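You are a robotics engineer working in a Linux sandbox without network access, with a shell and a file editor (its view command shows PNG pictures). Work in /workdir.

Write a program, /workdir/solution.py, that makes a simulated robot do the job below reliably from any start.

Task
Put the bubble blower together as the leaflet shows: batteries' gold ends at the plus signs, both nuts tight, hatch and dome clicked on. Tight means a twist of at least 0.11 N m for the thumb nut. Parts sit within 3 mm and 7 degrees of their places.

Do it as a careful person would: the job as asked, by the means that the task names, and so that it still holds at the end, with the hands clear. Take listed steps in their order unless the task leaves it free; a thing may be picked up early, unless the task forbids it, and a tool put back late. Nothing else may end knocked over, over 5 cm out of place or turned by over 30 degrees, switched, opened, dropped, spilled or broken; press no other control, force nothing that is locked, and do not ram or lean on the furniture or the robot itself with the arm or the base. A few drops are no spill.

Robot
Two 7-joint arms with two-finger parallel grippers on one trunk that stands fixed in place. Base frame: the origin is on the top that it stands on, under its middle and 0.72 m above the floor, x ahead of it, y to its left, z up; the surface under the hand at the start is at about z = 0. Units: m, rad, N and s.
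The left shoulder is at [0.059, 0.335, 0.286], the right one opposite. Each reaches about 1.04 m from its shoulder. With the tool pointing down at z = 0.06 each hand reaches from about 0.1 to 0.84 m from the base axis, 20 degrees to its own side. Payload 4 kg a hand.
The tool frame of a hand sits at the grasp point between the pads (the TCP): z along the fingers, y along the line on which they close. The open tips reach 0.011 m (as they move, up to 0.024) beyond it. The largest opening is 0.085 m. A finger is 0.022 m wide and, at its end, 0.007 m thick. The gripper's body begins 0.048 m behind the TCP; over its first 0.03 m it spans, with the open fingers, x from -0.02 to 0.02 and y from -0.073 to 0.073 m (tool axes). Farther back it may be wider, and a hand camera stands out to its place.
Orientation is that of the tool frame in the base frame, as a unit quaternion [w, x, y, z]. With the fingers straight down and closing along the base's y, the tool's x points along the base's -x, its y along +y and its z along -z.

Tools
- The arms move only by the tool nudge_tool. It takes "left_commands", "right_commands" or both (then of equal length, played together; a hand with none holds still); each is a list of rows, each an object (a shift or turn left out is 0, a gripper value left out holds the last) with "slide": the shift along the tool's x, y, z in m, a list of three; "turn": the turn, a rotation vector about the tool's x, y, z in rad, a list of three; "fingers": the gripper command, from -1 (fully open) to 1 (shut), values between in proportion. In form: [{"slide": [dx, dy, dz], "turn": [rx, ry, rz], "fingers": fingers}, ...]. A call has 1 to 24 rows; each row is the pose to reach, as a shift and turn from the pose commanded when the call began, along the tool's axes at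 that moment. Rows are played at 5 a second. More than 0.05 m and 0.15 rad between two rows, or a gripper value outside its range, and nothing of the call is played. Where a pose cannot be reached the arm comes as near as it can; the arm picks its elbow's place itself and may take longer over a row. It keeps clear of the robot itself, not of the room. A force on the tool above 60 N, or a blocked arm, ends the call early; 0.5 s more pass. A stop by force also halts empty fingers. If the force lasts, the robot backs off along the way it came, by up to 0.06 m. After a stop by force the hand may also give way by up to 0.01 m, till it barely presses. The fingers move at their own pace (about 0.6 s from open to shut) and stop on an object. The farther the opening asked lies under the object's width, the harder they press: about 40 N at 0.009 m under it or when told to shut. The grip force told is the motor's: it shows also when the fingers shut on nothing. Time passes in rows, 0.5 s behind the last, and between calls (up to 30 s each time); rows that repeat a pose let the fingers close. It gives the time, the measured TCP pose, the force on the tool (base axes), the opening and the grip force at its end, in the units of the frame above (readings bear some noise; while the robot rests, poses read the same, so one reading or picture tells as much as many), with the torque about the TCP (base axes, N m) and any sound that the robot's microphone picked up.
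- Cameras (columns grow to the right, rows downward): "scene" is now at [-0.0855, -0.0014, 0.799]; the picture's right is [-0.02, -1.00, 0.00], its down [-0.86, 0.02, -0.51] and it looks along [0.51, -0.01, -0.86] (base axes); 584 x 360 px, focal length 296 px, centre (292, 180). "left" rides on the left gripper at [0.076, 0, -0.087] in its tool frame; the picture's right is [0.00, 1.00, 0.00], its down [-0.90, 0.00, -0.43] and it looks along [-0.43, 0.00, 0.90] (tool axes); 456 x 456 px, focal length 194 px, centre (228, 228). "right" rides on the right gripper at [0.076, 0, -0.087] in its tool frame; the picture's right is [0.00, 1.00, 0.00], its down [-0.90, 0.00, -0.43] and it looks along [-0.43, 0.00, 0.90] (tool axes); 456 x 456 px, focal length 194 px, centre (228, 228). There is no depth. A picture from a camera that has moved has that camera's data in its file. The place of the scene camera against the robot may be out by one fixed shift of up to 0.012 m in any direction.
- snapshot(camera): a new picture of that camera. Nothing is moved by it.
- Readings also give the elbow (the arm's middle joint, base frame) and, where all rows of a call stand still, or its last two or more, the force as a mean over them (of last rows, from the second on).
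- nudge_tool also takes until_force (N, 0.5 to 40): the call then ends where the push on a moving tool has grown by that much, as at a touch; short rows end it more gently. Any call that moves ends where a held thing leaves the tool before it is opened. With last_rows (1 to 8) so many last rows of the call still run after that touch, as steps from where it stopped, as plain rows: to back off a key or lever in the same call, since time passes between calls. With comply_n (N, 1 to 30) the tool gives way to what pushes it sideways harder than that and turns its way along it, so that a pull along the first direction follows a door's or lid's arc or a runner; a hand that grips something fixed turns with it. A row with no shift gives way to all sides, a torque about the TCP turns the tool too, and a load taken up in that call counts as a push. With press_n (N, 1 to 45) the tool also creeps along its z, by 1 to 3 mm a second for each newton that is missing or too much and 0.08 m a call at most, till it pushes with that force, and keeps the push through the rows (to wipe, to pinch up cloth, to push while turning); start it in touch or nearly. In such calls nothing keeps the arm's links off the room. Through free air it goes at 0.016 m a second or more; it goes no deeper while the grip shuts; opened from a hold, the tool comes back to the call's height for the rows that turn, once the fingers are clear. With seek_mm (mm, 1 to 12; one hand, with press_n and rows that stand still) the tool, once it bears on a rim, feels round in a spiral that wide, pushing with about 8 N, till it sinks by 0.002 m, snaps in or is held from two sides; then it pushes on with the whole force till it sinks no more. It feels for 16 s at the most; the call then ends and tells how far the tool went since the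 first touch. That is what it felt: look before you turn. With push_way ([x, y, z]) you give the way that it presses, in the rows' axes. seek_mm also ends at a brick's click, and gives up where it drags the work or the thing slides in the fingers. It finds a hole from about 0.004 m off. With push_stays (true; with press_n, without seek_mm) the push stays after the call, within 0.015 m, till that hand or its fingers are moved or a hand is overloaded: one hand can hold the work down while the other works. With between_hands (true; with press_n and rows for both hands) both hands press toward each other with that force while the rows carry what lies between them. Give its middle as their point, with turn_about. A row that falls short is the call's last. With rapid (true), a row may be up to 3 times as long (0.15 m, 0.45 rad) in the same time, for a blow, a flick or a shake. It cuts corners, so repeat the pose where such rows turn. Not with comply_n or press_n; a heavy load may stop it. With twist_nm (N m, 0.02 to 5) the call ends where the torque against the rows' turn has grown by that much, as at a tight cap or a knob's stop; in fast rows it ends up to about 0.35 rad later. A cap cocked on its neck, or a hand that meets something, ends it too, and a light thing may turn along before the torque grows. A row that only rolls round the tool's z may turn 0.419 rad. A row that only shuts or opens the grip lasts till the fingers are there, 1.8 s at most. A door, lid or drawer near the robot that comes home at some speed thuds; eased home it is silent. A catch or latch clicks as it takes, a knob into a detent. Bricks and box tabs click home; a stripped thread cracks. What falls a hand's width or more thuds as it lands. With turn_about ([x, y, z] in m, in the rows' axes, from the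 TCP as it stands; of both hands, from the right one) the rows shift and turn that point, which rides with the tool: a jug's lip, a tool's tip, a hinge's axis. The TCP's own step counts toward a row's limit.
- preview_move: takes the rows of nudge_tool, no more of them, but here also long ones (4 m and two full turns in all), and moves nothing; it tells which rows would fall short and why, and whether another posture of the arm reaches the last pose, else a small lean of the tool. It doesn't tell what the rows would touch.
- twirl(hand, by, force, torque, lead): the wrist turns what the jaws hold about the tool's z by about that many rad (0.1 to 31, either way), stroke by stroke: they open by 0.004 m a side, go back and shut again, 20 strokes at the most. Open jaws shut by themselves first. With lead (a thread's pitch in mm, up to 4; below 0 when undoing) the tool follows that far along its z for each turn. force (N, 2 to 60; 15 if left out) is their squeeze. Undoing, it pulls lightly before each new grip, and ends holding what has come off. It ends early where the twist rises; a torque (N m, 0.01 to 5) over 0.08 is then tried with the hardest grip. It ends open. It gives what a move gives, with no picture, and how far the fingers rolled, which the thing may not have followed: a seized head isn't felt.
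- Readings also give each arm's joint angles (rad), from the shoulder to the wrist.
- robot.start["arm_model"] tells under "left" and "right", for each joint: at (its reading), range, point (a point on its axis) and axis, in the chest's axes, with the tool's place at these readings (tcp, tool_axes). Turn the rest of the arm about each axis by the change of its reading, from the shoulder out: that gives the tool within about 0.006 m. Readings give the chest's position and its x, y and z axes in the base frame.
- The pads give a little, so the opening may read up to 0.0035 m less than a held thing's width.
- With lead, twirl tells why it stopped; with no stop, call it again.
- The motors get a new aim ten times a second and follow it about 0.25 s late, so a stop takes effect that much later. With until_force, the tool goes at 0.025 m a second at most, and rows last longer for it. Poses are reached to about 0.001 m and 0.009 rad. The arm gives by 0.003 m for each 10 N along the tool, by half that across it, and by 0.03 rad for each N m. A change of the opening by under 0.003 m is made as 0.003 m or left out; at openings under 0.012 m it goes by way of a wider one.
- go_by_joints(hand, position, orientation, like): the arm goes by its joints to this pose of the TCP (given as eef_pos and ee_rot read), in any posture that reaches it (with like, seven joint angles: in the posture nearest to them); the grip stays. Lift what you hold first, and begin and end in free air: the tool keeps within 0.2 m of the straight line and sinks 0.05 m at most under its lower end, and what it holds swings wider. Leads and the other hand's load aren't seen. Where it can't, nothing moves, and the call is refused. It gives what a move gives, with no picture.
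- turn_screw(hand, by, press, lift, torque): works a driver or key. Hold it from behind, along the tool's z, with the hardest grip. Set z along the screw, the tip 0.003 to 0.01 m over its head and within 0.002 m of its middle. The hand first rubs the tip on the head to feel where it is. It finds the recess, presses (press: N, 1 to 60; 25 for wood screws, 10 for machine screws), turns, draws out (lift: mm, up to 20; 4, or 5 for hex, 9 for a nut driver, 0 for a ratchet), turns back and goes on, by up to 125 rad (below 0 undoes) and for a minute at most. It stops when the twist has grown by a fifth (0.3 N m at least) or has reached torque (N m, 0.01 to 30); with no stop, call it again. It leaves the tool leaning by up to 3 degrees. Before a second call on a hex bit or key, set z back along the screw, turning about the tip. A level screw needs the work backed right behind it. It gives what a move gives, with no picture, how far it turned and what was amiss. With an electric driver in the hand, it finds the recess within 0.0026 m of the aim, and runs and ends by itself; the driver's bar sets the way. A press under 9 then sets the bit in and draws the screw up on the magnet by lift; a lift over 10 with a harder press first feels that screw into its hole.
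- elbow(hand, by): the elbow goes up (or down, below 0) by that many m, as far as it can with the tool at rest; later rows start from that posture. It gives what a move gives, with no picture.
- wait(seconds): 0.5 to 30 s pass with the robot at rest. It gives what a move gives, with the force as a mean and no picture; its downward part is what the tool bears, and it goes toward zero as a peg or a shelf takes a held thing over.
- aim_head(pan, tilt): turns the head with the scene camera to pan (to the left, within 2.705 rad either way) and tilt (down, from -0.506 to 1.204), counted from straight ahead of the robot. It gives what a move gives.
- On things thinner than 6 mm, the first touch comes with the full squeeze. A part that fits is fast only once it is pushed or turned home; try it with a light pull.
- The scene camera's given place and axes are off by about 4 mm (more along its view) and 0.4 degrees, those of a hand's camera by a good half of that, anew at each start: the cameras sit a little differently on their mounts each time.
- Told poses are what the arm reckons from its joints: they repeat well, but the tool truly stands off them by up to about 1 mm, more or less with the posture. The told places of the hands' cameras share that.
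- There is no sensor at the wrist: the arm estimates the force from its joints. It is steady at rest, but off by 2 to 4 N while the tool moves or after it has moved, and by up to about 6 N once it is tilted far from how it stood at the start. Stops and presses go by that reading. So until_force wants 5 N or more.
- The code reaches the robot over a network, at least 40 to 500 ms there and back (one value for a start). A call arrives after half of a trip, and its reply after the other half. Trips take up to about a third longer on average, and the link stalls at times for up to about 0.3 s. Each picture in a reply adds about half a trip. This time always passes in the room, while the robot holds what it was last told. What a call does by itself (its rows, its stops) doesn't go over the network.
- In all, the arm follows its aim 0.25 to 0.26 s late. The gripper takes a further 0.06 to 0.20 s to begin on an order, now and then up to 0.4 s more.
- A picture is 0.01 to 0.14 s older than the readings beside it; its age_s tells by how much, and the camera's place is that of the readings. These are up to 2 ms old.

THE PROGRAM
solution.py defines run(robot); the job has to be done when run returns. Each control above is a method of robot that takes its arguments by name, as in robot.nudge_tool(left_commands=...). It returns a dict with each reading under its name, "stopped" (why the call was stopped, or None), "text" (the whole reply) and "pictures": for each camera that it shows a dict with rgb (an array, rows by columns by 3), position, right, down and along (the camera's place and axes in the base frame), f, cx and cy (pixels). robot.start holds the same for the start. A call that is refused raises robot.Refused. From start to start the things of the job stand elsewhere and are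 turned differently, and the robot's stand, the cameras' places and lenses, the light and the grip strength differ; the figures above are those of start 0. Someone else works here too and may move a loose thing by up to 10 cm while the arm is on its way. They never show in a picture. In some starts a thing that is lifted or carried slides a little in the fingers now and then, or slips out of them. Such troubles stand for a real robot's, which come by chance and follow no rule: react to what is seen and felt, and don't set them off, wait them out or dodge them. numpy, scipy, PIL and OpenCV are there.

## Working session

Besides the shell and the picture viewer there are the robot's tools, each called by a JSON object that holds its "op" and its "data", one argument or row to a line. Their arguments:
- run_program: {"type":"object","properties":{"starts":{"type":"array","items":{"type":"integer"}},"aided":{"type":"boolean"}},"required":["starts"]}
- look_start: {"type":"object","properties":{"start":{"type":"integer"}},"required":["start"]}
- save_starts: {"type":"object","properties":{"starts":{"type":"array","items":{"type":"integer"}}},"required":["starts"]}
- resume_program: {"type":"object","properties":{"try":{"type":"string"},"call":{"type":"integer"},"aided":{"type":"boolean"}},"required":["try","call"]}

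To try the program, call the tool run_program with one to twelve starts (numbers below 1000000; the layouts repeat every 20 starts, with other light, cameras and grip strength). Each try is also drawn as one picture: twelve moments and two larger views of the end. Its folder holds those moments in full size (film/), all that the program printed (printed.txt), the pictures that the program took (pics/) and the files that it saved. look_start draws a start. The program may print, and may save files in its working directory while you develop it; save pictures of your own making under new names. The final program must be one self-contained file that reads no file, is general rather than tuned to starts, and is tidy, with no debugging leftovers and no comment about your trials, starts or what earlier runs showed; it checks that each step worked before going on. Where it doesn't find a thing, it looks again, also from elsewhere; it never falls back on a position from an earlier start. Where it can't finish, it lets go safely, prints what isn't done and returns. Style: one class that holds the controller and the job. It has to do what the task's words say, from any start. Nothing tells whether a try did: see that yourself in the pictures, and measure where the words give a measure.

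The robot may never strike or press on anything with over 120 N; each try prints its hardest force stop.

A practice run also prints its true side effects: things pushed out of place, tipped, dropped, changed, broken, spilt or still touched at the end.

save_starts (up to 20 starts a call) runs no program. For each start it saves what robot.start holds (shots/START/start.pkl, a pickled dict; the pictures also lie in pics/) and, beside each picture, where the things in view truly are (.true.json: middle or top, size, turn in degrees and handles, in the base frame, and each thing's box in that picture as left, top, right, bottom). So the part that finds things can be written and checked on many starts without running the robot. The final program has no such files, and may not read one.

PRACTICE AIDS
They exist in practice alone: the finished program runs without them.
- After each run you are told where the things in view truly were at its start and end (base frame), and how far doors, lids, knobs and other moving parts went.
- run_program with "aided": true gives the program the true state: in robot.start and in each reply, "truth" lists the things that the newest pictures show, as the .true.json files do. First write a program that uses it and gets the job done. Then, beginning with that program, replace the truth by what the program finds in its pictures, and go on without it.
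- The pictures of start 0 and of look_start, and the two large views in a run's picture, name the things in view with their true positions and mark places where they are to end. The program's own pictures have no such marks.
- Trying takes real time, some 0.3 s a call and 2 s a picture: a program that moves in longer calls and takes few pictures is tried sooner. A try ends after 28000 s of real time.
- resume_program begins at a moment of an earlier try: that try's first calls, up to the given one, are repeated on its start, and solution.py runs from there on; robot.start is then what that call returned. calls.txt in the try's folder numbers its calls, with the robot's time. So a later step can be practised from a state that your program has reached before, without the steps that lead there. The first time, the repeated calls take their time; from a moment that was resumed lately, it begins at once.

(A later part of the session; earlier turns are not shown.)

```bash
cd /workdir && ls -la dev && wc -l dev/*.py && cat dev/geo.py
```

```text
total 240
drwxr-xr-x 2 agent agent  4096 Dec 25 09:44 .
drwxr-xr-x 7 agent agent  4096 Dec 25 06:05 ..
-rw-r--r-- 1 agent agent  6242 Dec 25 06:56 arm.py
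-rw-r--r-- 1 agent agent  1455 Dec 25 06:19 ba0.py
-rw-r--r-- 1 agent agent  5492 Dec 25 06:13 base.py
-rw-r--r-- 1 agent agent  6490 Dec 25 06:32 body.pkl
-rw-r--r-- 1 agent agent  8759 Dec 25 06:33 body2.pkl
-rw-r--r-- 1 agent agent  9030 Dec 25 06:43 body3.pkl
-rw-r--r-- 1 agent agent   709 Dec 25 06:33 c_cover.py
-rw-r--r-- 1 agent agent  1024 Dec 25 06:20 comp.py
-rw-r--r-- 1 agent agent  5282 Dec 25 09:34 devhooks.py
-rw-r--r-- 1 agent agent   908 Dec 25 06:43 f_body.py
-rw-r--r-- 1 agent agent  1293 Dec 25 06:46 f_fing.py
-rw-r--r-- 1 agent agent  2293 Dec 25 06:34 f_parts.py
-rw-r--r-- 1 agent agent 17879 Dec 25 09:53 find.py
-rw-r--r-- 1 agent agent  5471 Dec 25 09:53 geo.py
-rw-r--r-- 1 agent agent 27581 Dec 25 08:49 job.py
-rwxr-xr-x 1 agent agent   252 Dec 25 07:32 lg.sh
-rw-r--r-- 1 agent agent   176 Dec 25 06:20 m004.npy
-rw-r--r-- 1 agent agent  1020 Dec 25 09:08 mk.py
-rw-r--r-- 1 agent agent  2224 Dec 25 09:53 off.py
-rw-r--r-- 1 agent agent  1724 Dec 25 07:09 ov.py
-rw-r--r-- 1 agent agent  8743 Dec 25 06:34 pshapes.py
-rw-r--r-- 1 agent agent  2257 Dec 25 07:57 refit.py
-rw-r--r-- 1 agent agent 12938 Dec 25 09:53 see.py
-rw-r--r-- 1 agent agent  3844 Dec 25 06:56 shapefit.py
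-rw-r--r-- 1 agent agent 11464 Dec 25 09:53 shapes.py
-rw-r--r-- 1 agent agent   639 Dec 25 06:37 t0.py
-rw-r--r-- 1 agent agent   965 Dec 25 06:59 t1.py
-rw-r--r-- 1 agent agent  1810 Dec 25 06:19 util.py
-rw-r--r-- 1 agent agent  4492 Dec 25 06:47 x1.py
-rw-r--r-- 1 agent agent  4737 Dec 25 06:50 x2.py
   135 dev/arm.py
    27 dev/ba0.py
   123 dev/base.py
    12 dev/c_cover.py
    21 dev/comp.py
    83 dev/devhooks.py
    13 dev/f_body.py
    23 dev/f_fing.py
    31 dev/f_parts.py
   326 dev/find.py
   152 dev/geo.py
   529 dev/job.py
    17 dev/mk.py
    34 dev/off.py
    29 dev/ov.py
    79 dev/pshapes.py
    35 dev/refit.py
   246 dev/see.py
    58 dev/shapefit.py
   193 dev/shapes.py
    14 dev/t0.py
    20 dev/t1.py
    32 dev/util.py
    79 dev/x1.py
    85 dev/x2.py
  2396 total
import itertools
import math
from types import SimpleNamespace as Bag

import cv2
import numpy as np
from scipy import sparse
from scipy.spatial import ConvexHull, cKDTree
from scipy.spatial.transform import Rotation

MM = 0.001
DEG = math.pi / 180


# ---------------------------------------------------------------- poses (4 x 4 matrices, m)

def shift(x=0.0, y=0.0, z=0.0):
    pose = np.eye(4)
    pose[:3, 3] = x, y, z
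    return pose


def spin(x=0.0, y=0.0, z=0.0):
    """The turn by a rotation vector."""
    pose = np.eye(4)
    pose[:3, :3] = cv2.Rodrigues(np.array([x, y, z], float))[0]
    return pose


def frame(axes, position):
    """The pose with these axes (as rows) at this position."""
    pose = shift(*position)
    pose[:3, :3] = Rotation.from_matrix(np.array(axes, float).T).as_matrix()
    return pose


def inverse(pose):
    back = np.eye(4)
    back[:3, :3] = pose[:3, :3].T
    back[:3, 3] = -pose[:3, :3].T @ pose[:3, 3]
    return back


def apply(pose, points):
    return np.asarray(points, float) @ pose[:3, :3].T + pose[:3, 3]


def turn_of(pose):
    return Rotation.from_matrix(pose[:3, :3]).as_rotvec()


def step_of(pose):
    """A pose as six numbers: its shift and its rotation vector."""
    return np.r_[pose[:3, 3], turn_of(pose)]


def stepped(step):
    return shift(*step[:3]) @ spin(*step[3:])


def yaw_of(pose):
    return math.atan2(pose[1, 0] - pose[0, 1], pose[0, 0] + pose[1, 1])


def tilt_of(pose):
    return math.acos(min(1.0, max(-1.0, pose[2, 2])))


def wrap(angle, period=2 * math.pi):
    return (angle + period / 2) % period - period / 2


def unit(vectors):
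    return vectors / (np.linalg.norm(vectors, axis=-1, keepdims=True) + 1e-12)


# ---------------------------------------------------------------- solids (given in mm)

def ring(radius, count=24, x=0.0, y=0.0, phase=0.0):
    angles = phase + np.arange(count) * 2 * math.pi / count
    return np.column_stack([x + radius * np.cos(angles), y + radius * np.sin(angles)])


def rect(width, depth, x=0.0, y=0.0):
    return np.array([[-1, -1], [1, -1], [1, 1], [-1, 1]]) * [width / 2, depth / 2] + [x, y]


def grown(outline, by):
    """A counter-clockwise outline with each of its sides moved outward."""
    outline = np.asarray(outline, float)
    sides = unit(np.roll(outline, -1, 0) - outline)
    after = np.column_stack([sides[:, 1], -sides[:, 0]])
    before = np.roll(after, 1, 0)
    return outline + by * (after + before) / (1 + (after * before).sum(1))[:, None]


def sweep(outline, profile, paint, capped=True, place=None):
    """The solid made by running a profile of (outward offset, height) round an outline."""
    count = len(outline)
    corners = np.vstack([np.column_stack([grown(outline, by), np.full(count, z)]) for by, z in profile])
    faces = [[k + i, k + (i + 1) % count, k + count + (i + 1) % count, k + count + i]
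             for k in range(0, len(corners) - count, count) for i in range(count)]
    if capped:
        faces += [list(range(count))[::-1], list(range(len(corners) - count, len(corners)))]
    return corners if place is None else apply(place, corners), faces, paint


def prism(outline, low, high, paint, place=None):
    return sweep(outline, [(0, low), (0, high)], paint, place=place)


def patch(outline, height, paint, place=None):
    """A flat mark that lies on a face."""
    corners = np.column_stack([outline, np.full(len(outline), height + 0.05)])
    return corners if place is None else apply(place, corners), [list(range(len(outline)))], paint


def build(solids):
    """Joins solids into a mesh (m) with its faces' normals and paints, and its edges."""
    corners, faces, paints, count = [], [], [], 0
    for points, loops, paint in solids:
        corners.append(points * MM)
        faces += [np.array(loop) + count for loop in loops]
        paints += [paint] * len(loops)
        count += len(points)
    corners = np.vstack(corners)
    sides = {}
    for k, face in enumerate(faces):
        for a, b in zip(face, np.roll(face, -1)):
            sides.setdefault((min(a, b), max(a, b)), []).append(k)
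    edges = np.array([[a, b, owners[0], owners[-1]] for (a, b), owners in sides.items()])
    spans = np.array([np.cross(corners[f], np.roll(corners[f], -1, 0)).sum(0) for f in faces])
    normals, areas = unit(spans), np.linalg.norm(spans, axis=1) / 2
    bend = (normals[edges[:, 2]] * normals[edges[:, 3]]).sum(1)
    return Bag(corners=corners, faces=faces, normals=normals, areas=areas, paints=np.array(paints, float), edges=edges,
               first=np.array([f[0] for f in faces]), sharp=(bend < 0.8) | (edges[:, 2] == edges[:, 3]))


def edge_cloud(mesh, spacing=2 * MM):
    """Points along all edges of a mesh, at most one in each cell of that size."""
    ends = mesh.corners[mesh.edges[:, :2]]
    points = np.vstack([np.linspace(a, b, 2 + int(np.linalg.norm(b - a) / spacing)) for a, b in ends])
    return points[np.unique(np.floor(points / spacing), axis=0, return_index=True)[1]]


def resting_faces(mesh):
    """The outward normals of the faces of a mesh's hull on which it stays lying."""
    centre = np.average([mesh.corners[face].mean(0) for face in mesh.faces], 0, mesh.areas)
    hull = ConvexHull(mesh.corners)
    normals, triangles = hull.equations[:, :3], mesh.corners[hull.simplices] - centre
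    sides = (np.cross(triangles, np.roll(triangles, -1, 1)) * normals[:, None]).sum(2)
    return normals[(sides > -1e-9).all(1) | (sides < 1e-9).all(1)]
```

```bash
cd /workdir && cat dev/shapes.py
```

```text
# ---------------------------------------------------------------- the toy's parts (mm, z up from each one's foot)

# Paints are given for a picture in which the mat has a brightness of 100.
BLUE, SKY, WHITE, STEEL, BRASS = (40, 71, 146), (77, 105, 153), (175, 175, 175), (110, 110, 114), (113, 89, 34)
PINK, GREEN, PURPLE, TEAL, RED = (168, 105, 134), (58, 105, 60), (84, 74, 120), (40, 88, 86), (117, 35, 37)
YELLOW, ORANGE, BLACK, SLATE, JADE = (149, 124, 40), (146, 80, 35), (30, 30, 32), (70, 70, 75), (48, 103, 68)
GOLD, SOOT = (97, 76, 21), (40, 40, 43)
OUTLINE = np.array([
    (99, 57.5), (99, 68), (94, 73), (57, 83), (21, 87), (-91, 87), (-107, 83), (-118, 72), (-122, 55), (-120, 31),
    (-111, 7), (-111, -79), (-105, -87), (-60, -87), (-53, -79), (-53, 7), (-46.5, 7),
    (-31.5, 7), (27, 7), (27, -39.5), (33.5, -45), (70.5, -45), (77, -39.5), (77, 7), (95, 15), (99, 21), (99, 32.5)])
STUDS = [(-101, 65), (71, 61)]
PEG = (-21.2, 37)
WINDOW = (-82, -47)
# A battery goes in flat end first and is let go just above its bed, as the fingers do not fit in beside it.
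BATTERY_PATH = [(0.9, 0, 11.5), (0.9, 0, 7), (-1.3, 0, 7), (-1.3, 0, 7), (-1, 0, 4)]


def lying(height):
    return shift(z=height) @ spin(y=math.pi / 2)


def post(radius, low, high, paint, x=0.0, y=0.0, count=16):
    return prism(ring(radius, count, x, y), low, high, paint)


def block(width, depth, low, high, paint, x=0.0, y=0.0):
    return prism(rect(width, depth, x, y), low, high, paint)


def hole(radius):
    """The mouth of a bore in a part's underside."""
    return patch(ring(radius, 12), 0, BLACK, spin(x=math.pi))


def pocket(outline, floor, top):
    return sweep(outline, [(2.6, 3), (2.6, top), (1.5, top), (0, top - 1.2), (0, floor)], SKY, capped=False)


def body_solids():
    inner = grown(OUTLINE, -3)
    solids = [prism(OUTLINE, 0, 3, BLUE), block(21, 22, 0, 3, BLUE, 109.5, 45)]
    solids += [prism(np.vstack([OUTLINE[run], inner[run][::-1]]), 0, 15, BLUE) for run in (slice(17), slice(17, None))]
    solids += [pocket(rect(27, 21, -64, 67), 9, 14), patch(rect(27, 21, -64, 67), 9, SKY),
               pocket(ring(12.8, 12, -96, 28), 3, 11), pocket(rect(13, 21, -64, 27), 3, 12),
               pocket(rect(21, 17, 59, 22), 3, 12), pocket(rect(33, 35, 52, -20), 3, 12)]
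    for x, y, radius, foot, top in ((-29, 46.5, 5.6, 14, 27), (-4, 46.5, 5.6, 14, 27), (26, 46.5, 5.6, 14, 27),
                                    (-39, 21, 5, 4, 25)):
        solids += [post(radius, 3, foot, SKY, x, y),
                   sweep(ring(2, 12, x, y), [(0, foot), (0, top - 2.5), (-1, top)], STEEL)]
    for x, y in STUDS:
        solids += [post(4.5, 3, 31, SKY, x, y), sweep(ring(3.2, 16, x, y), [(0, 31), (0, 44), (-1.5, 46)], WHITE)]
    for x, plus in ((-95, -1), (-69, 1)):
        solids += [block(10, 51, 3, 11, SKY, x, -47), patch(rect(8, 2, x, -47 + 17 * plus), 11, WHITE),
                   patch(rect(2, 8, x, -47 + 17 * plus), 11, WHITE)]
        for end in (-1, 1):
            solids += [block(2.2, 6, 3, 18, SKY, x + side, -47 + 19 * end) for side in (-8.6, 8.6)]
            solids.append(block(9.5, 2.5, 3, 21, BRASS if end == plus else STEEL, x, -47 + 27.1 * end))
    guide = np.array([(87.6, 11), (90.6, 11), (90.6, 18.6), (95.7, 18.6), (95.7, 21.5), (87.6, 21.5)])
    return solids + [prism((guide * [1, side] + [0, 45])[::side], 3, 15, SKY) for side in (-1, 1)]


def cover_solids():
    dots = ((6.1, -69.7, 46.1), (8.1, 45.7, -9.2), (5.1, 60.7, -25.3), (4.1, 41.6, -30.3))
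    return [prism(grown(OUTLINE, -0.3), 0, 20.5, BLUE), post(18, 20.5, 31.6, WHITE, *PEG, 32),
            sweep(ring(4.5, 16, *PEG), [(0, 31.6), (0, 38.5), (-1, 39.6)], WHITE),
            patch(rect(42, 58, *WINDOW), 20.5, SOOT),
            *[patch(ring(radius, 20, x, y), 20.5, WHITE) for radius, x, y in dots],
            *[patch(ring(3.9, 16, x, y), 20.5, BLACK) for x, y in STUDS],
            *[block(3.7, 38, 20.5, 21.2, SKY, x, 44.2) for x in (16.3, 26.3, 36.3)]]


def gear_solids(count, paint, phase=0.0):
    pitch = 1.25 * count
    tooth = np.array([(pitch - 2.8, -1.7), (pitch + 2, -0.6), (pitch + 2, 0.6), (pitch - 2.8, 1.7)])
    teeth = np.vstack([tooth @ spin(z=phase + 2 * math.pi * k / count)[:2, :2].T for k in range(count)])
    return [prism(teeth, 0, 5.8, paint), post(6, 5.8, 17, paint, count=24), patch(ring(2.2, 12), 17, BLACK),
            hole(2.2)]


def part_solids():
    lobes = ring(1, 36) * (12.8 + 0.7 * np.cos(np.arange(36) * math.pi / 3))[:, None]
    blades = [prism(rect(11.3, 1.6, 10.65), 5.8, 16, TEAL, spin(z=k * math.pi / 6)) for k in range(12)]
    arm = np.array([(-5.8, -3), (-5.8, -39.4), (2.2, -46), (5.8, -43.5), (5.8, -3)])
    return {
        "body": body_solids(),
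        "cover": cover_solids(),
        "switch": [block(11.9, 19.6, 0, 21.4, PURPLE), block(5.7, 7.5, 21.4, 24.1, BLACK)],
        "speaker": [post(12, 0, 20, SOOT, count=32), patch(ring(9.7, 24), 20.4, SLATE),
                    patch(ring(4.2, 16), 20.8, WHITE)],
        "motor": [block(22.2, 19.4, 0, 15.2, SLATE, 1.2), block(3, 19.4, 0, 15.2, BLACK, -11.4),
                  prism(ring(1, 8), 12.3, 28, STEEL, lying(7.8)), prism(ring(2.2, 12), 28, 41.5, WHITE, lying(7.8))],
        "nozzle": [block(4, 35.6, 0, 27, ORANGE, 2), patch(ring(8.6, 24), 28, BLACK, lying(13.5)),
                   sweep(ring(12, 32), [(0, 4), (0, 22), (2, 22), (2, 28)], ORANGE, place=lying(13.5))],
        "tank": [block(31.6, 33.5, 0, 20.8, PINK), post(7, 20.8, 26.3, WHITE, count=24)],
        "pump": [block(19.4, 15.7, 0, 21.5, GREEN), *[post(2.1, 21.5, 26.6, WHITE, x, 0, 12) for x in (-5, 5)]],
        "trigger": [post(6.5, 0, 25, WHITE, count=24), patch(ring(2.2, 12), 25, SOOT), prism(arm, 0, 10, WHITE),
                    hole(2.2)],
        "fan": gear_solids(16, TEAL) + blades,
        "small gear": gear_solids(8, YELLOW, math.pi / 8),
        "large gear": gear_solids(12, RED),
        "battery": [prism(ring(7, 20), -25, 9.6, JADE, lying(7)), prism(ring(7, 20), 9.6, 23.2, BRASS, lying(7)),
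                    prism(ring(2.7, 12), 23.2, 25, STEEL, lying(7))],
        "nut": [prism(lobes, 0, 14.7, YELLOW), hole(3)],
        "dome": [sweep(ring(16.4, 32), [(0, 0), (0, 10), (-2, 14), (-7, 16.5)], GOLD), hole(4)],
        "hatch": [block(48, 64, 5, 7, SKY), block(11.6, 31.6, 7, 19.5, SKY), block(41, 57, 0, 5, SKY)],
    }


def grip(width, yaws, heights, x=0.0, y=0.0):
    """The pads close across the y axis turned by each yaw (degrees), their tips at one of the heights."""
    return Bag(width=width * MM, yaws=np.array(yaws) * DEG, heights=np.array(heights) * MM, x=x * MM, y=y * MM)


def pinch(width, way, low, high):
    """Two faces that can be gripped along an axis, or a cylinder round one (capital), and the patch between them."""
    axis = "xyz".index(way.lower())
    ways = np.eye(3)[[axis]] if way.islower() else np.insert(ring(1, 24)[:12], axis, 0, axis=1)
    steps = [np.linspace(a, b, 1 + round((b - a) / 1.5)) for a, b in zip(low, high)]
    return Bag(width=width * MM, ways=ways, patch=np.array(list(itertools.product(*steps))) * MM)


def round_pinch(width, low, high):
    return pinch(width, "Z", (0, 0, low), (0, 0, high))


def box_pinches(width, depth, low, high):
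    return [pinch(width, "x", (0, -depth / 2, low), (0, depth / 2, high)),
            pinch(depth, "y", (-width / 2, 0, low), (width / 2, 0, high))]


def kind(looks, seats, depth, grips, pinches, rolls=1, count=1):
    """How often its look and its seat repeat in a turn about z (0: round), and its look about x; how deep it goes in."""
    return Bag(looks=looks, seats=seats, depth=depth * MM, grips=grips, pinches=pinches, rolls=rolls, count=count)


def catalogue():
    """Each kind's mesh, with the grips for putting it in and the pinches for picking it up when it lies askew."""
    along, across, around = (0, 180), (90, 270), range(0, 360, 30)
    hub = round_pinch(12, 6, 17)
    kinds = {
        "body": kind(1, 1, 0, [], []),
        "cover": kind(1, 1, 31, [grip(36, around, [23], *PEG)], [pinch(36, "Z", (*PEG, 21), (*PEG, 31))]),
        "switch": kind(2, 2, 9, [grip(20, along, [12, 14]), grip(12, across, [12, 14])], box_pinches(12, 20, 0, 21)),
        "speaker": kind(0, 12, 8, [grip(24, around, [11, 13.5])],
                        [round_pinch(24, 0, 20), pinch(20, "z", (-8, -8, 10), (8, 8, 10))]),
        "motor": kind(1, 1, 5, [grip(20, along, [7.5], 1)],
                      [pinch(20, "y", (-12, 0, 0), (12, 0, 15)), pinch(15.5, "z", (-12, -10, 7.7), (12, 10, 7.7)),
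                       pinch(54.5, "x", (14.3, -2, 5.8), (14.3, 2, 9.8))], rolls=2),
        "nozzle": kind(1, 1, 12, [grip(36, along, [13.5], 5)],
                       [pinch(36, "y", (0, 0, 0), (4, 0, 27)), pinch(28, "X", (22, 0, 13.5), (28, 0, 13.5)),
                        pinch(28, "x", (14, -10, 3.5), (14, 10, 23.5))], rolls=2),
        "tank": kind(2, 2, 9, [grip(34, along, [13.5]), grip(32, across, [13.5])], box_pinches(32, 34, 0, 21)),
        "pump": kind(2, 2, 9, [grip(16, along, [12, 14]), grip(20, across, [12, 14])], box_pinches(20, 16, 0, 21)),
        "trigger": kind(1, 1, 21, [grip(13, around, [12.5, 16])],
                        [round_pinch(13, 0, 25), pinch(12, "x", (0, -39, 0), (0, -7, 10)),
                         pinch(10, "z", (-6, -39, 5), (6, -7, 5))]),
        "fan": kind(16, 16, 13, [grip(32, range(15, 360, 30), [7.5])], [round_pinch(44, 0, 6), round_pinch(32, 6, 16)]),
        "small gear": kind(8, 8, 13, [grip(12, around, [7.5])], [hub, round_pinch(23.5, 0, 6)]),
        "large gear": kind(12, 12, 13, [grip(12, around, [7.5])], [hub, round_pinch(34, 0, 6)]),
        "battery": kind(1, 1, 10, [grip(14, along, [3.5])], [pinch(14, "X", (-23, 0, 7), (23, 0, 7))], rolls=0, count=2),
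        "nut": kind(6, 12, 11, [grip(26.7, range(0, 360, 60), [4])],
                    [round_pinch(26, 0, 14), pinch(15, "z", (-9, -9, 7.4), (9, 9, 7.4))], count=2),
        "dome": kind(0, 12, 10, [grip(32.8, around, [3])], [round_pinch(32.8, 0, 9)]),
        "hatch": kind(2, 2, 5, [grip(12, across, [8.5])], box_pinches(12, 32, 7, 19) + box_pinches(48, 64, 5, 7)),
    }
    shapes = {}
    for name, solids in part_solids().items():
        mesh = shapes[name] = Bag(name=name, **vars(build(solids)), **vars(kinds[name]), aspects=None)
        mesh.path = np.array(BATTERY_PATH) * MM if name == "battery" else np.outer([mesh.depth + 1.5 * MM, 0], [0, 0, 1])
        mesh.box = np.array([mesh.corners.min(0), mesh.corners.max(0)])
        mesh.middle = mesh.box.mean(0)
        mesh.radius = np.linalg.norm(mesh.corners - mesh.middle, axis=1).max()
        mesh.palette, mesh.shades = np.unique(mesh.paints, axis=0, return_inverse=True)
        mesh.cloud, mesh.rests = edge_cloud(mesh), resting_faces(mesh)
    return shapes


def seat(x, y, z, yaw=0):
    return shift(x * MM, y * MM, z * MM) @ spin(z=yaw * DEG)


LEAFLET = [
    ("switch", seat(-64, 27, 3)), ("speaker", seat(-96, 28, 3)), ("motor", seat(-64, 67, 9)),
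    ("nozzle", seat(91.2, 45, 3)), ("tank", seat(52, -20, 3)), ("pump", seat(59, 22, 3)),
    ("trigger", seat(-39, 21, 4)),
    ("fan", seat(26, 46.5, 14)), ("small gear", seat(-4, 46.5, 14)), ("large gear", seat(-29, 46.5, 14)),
    ("battery", seat(-95, -47, 11, -90)), ("battery", seat(-69, -47, 11, 90)),
    ("cover", seat(0, 0, 15)),
    ("nut", seat(*STUDS[0], 35.5)), ("nut", seat(*STUDS[1], 35.5)),
    ("dome", seat(*PEG, 46.6)), ("hatch", seat(*WINDOW, 30.5))]
```

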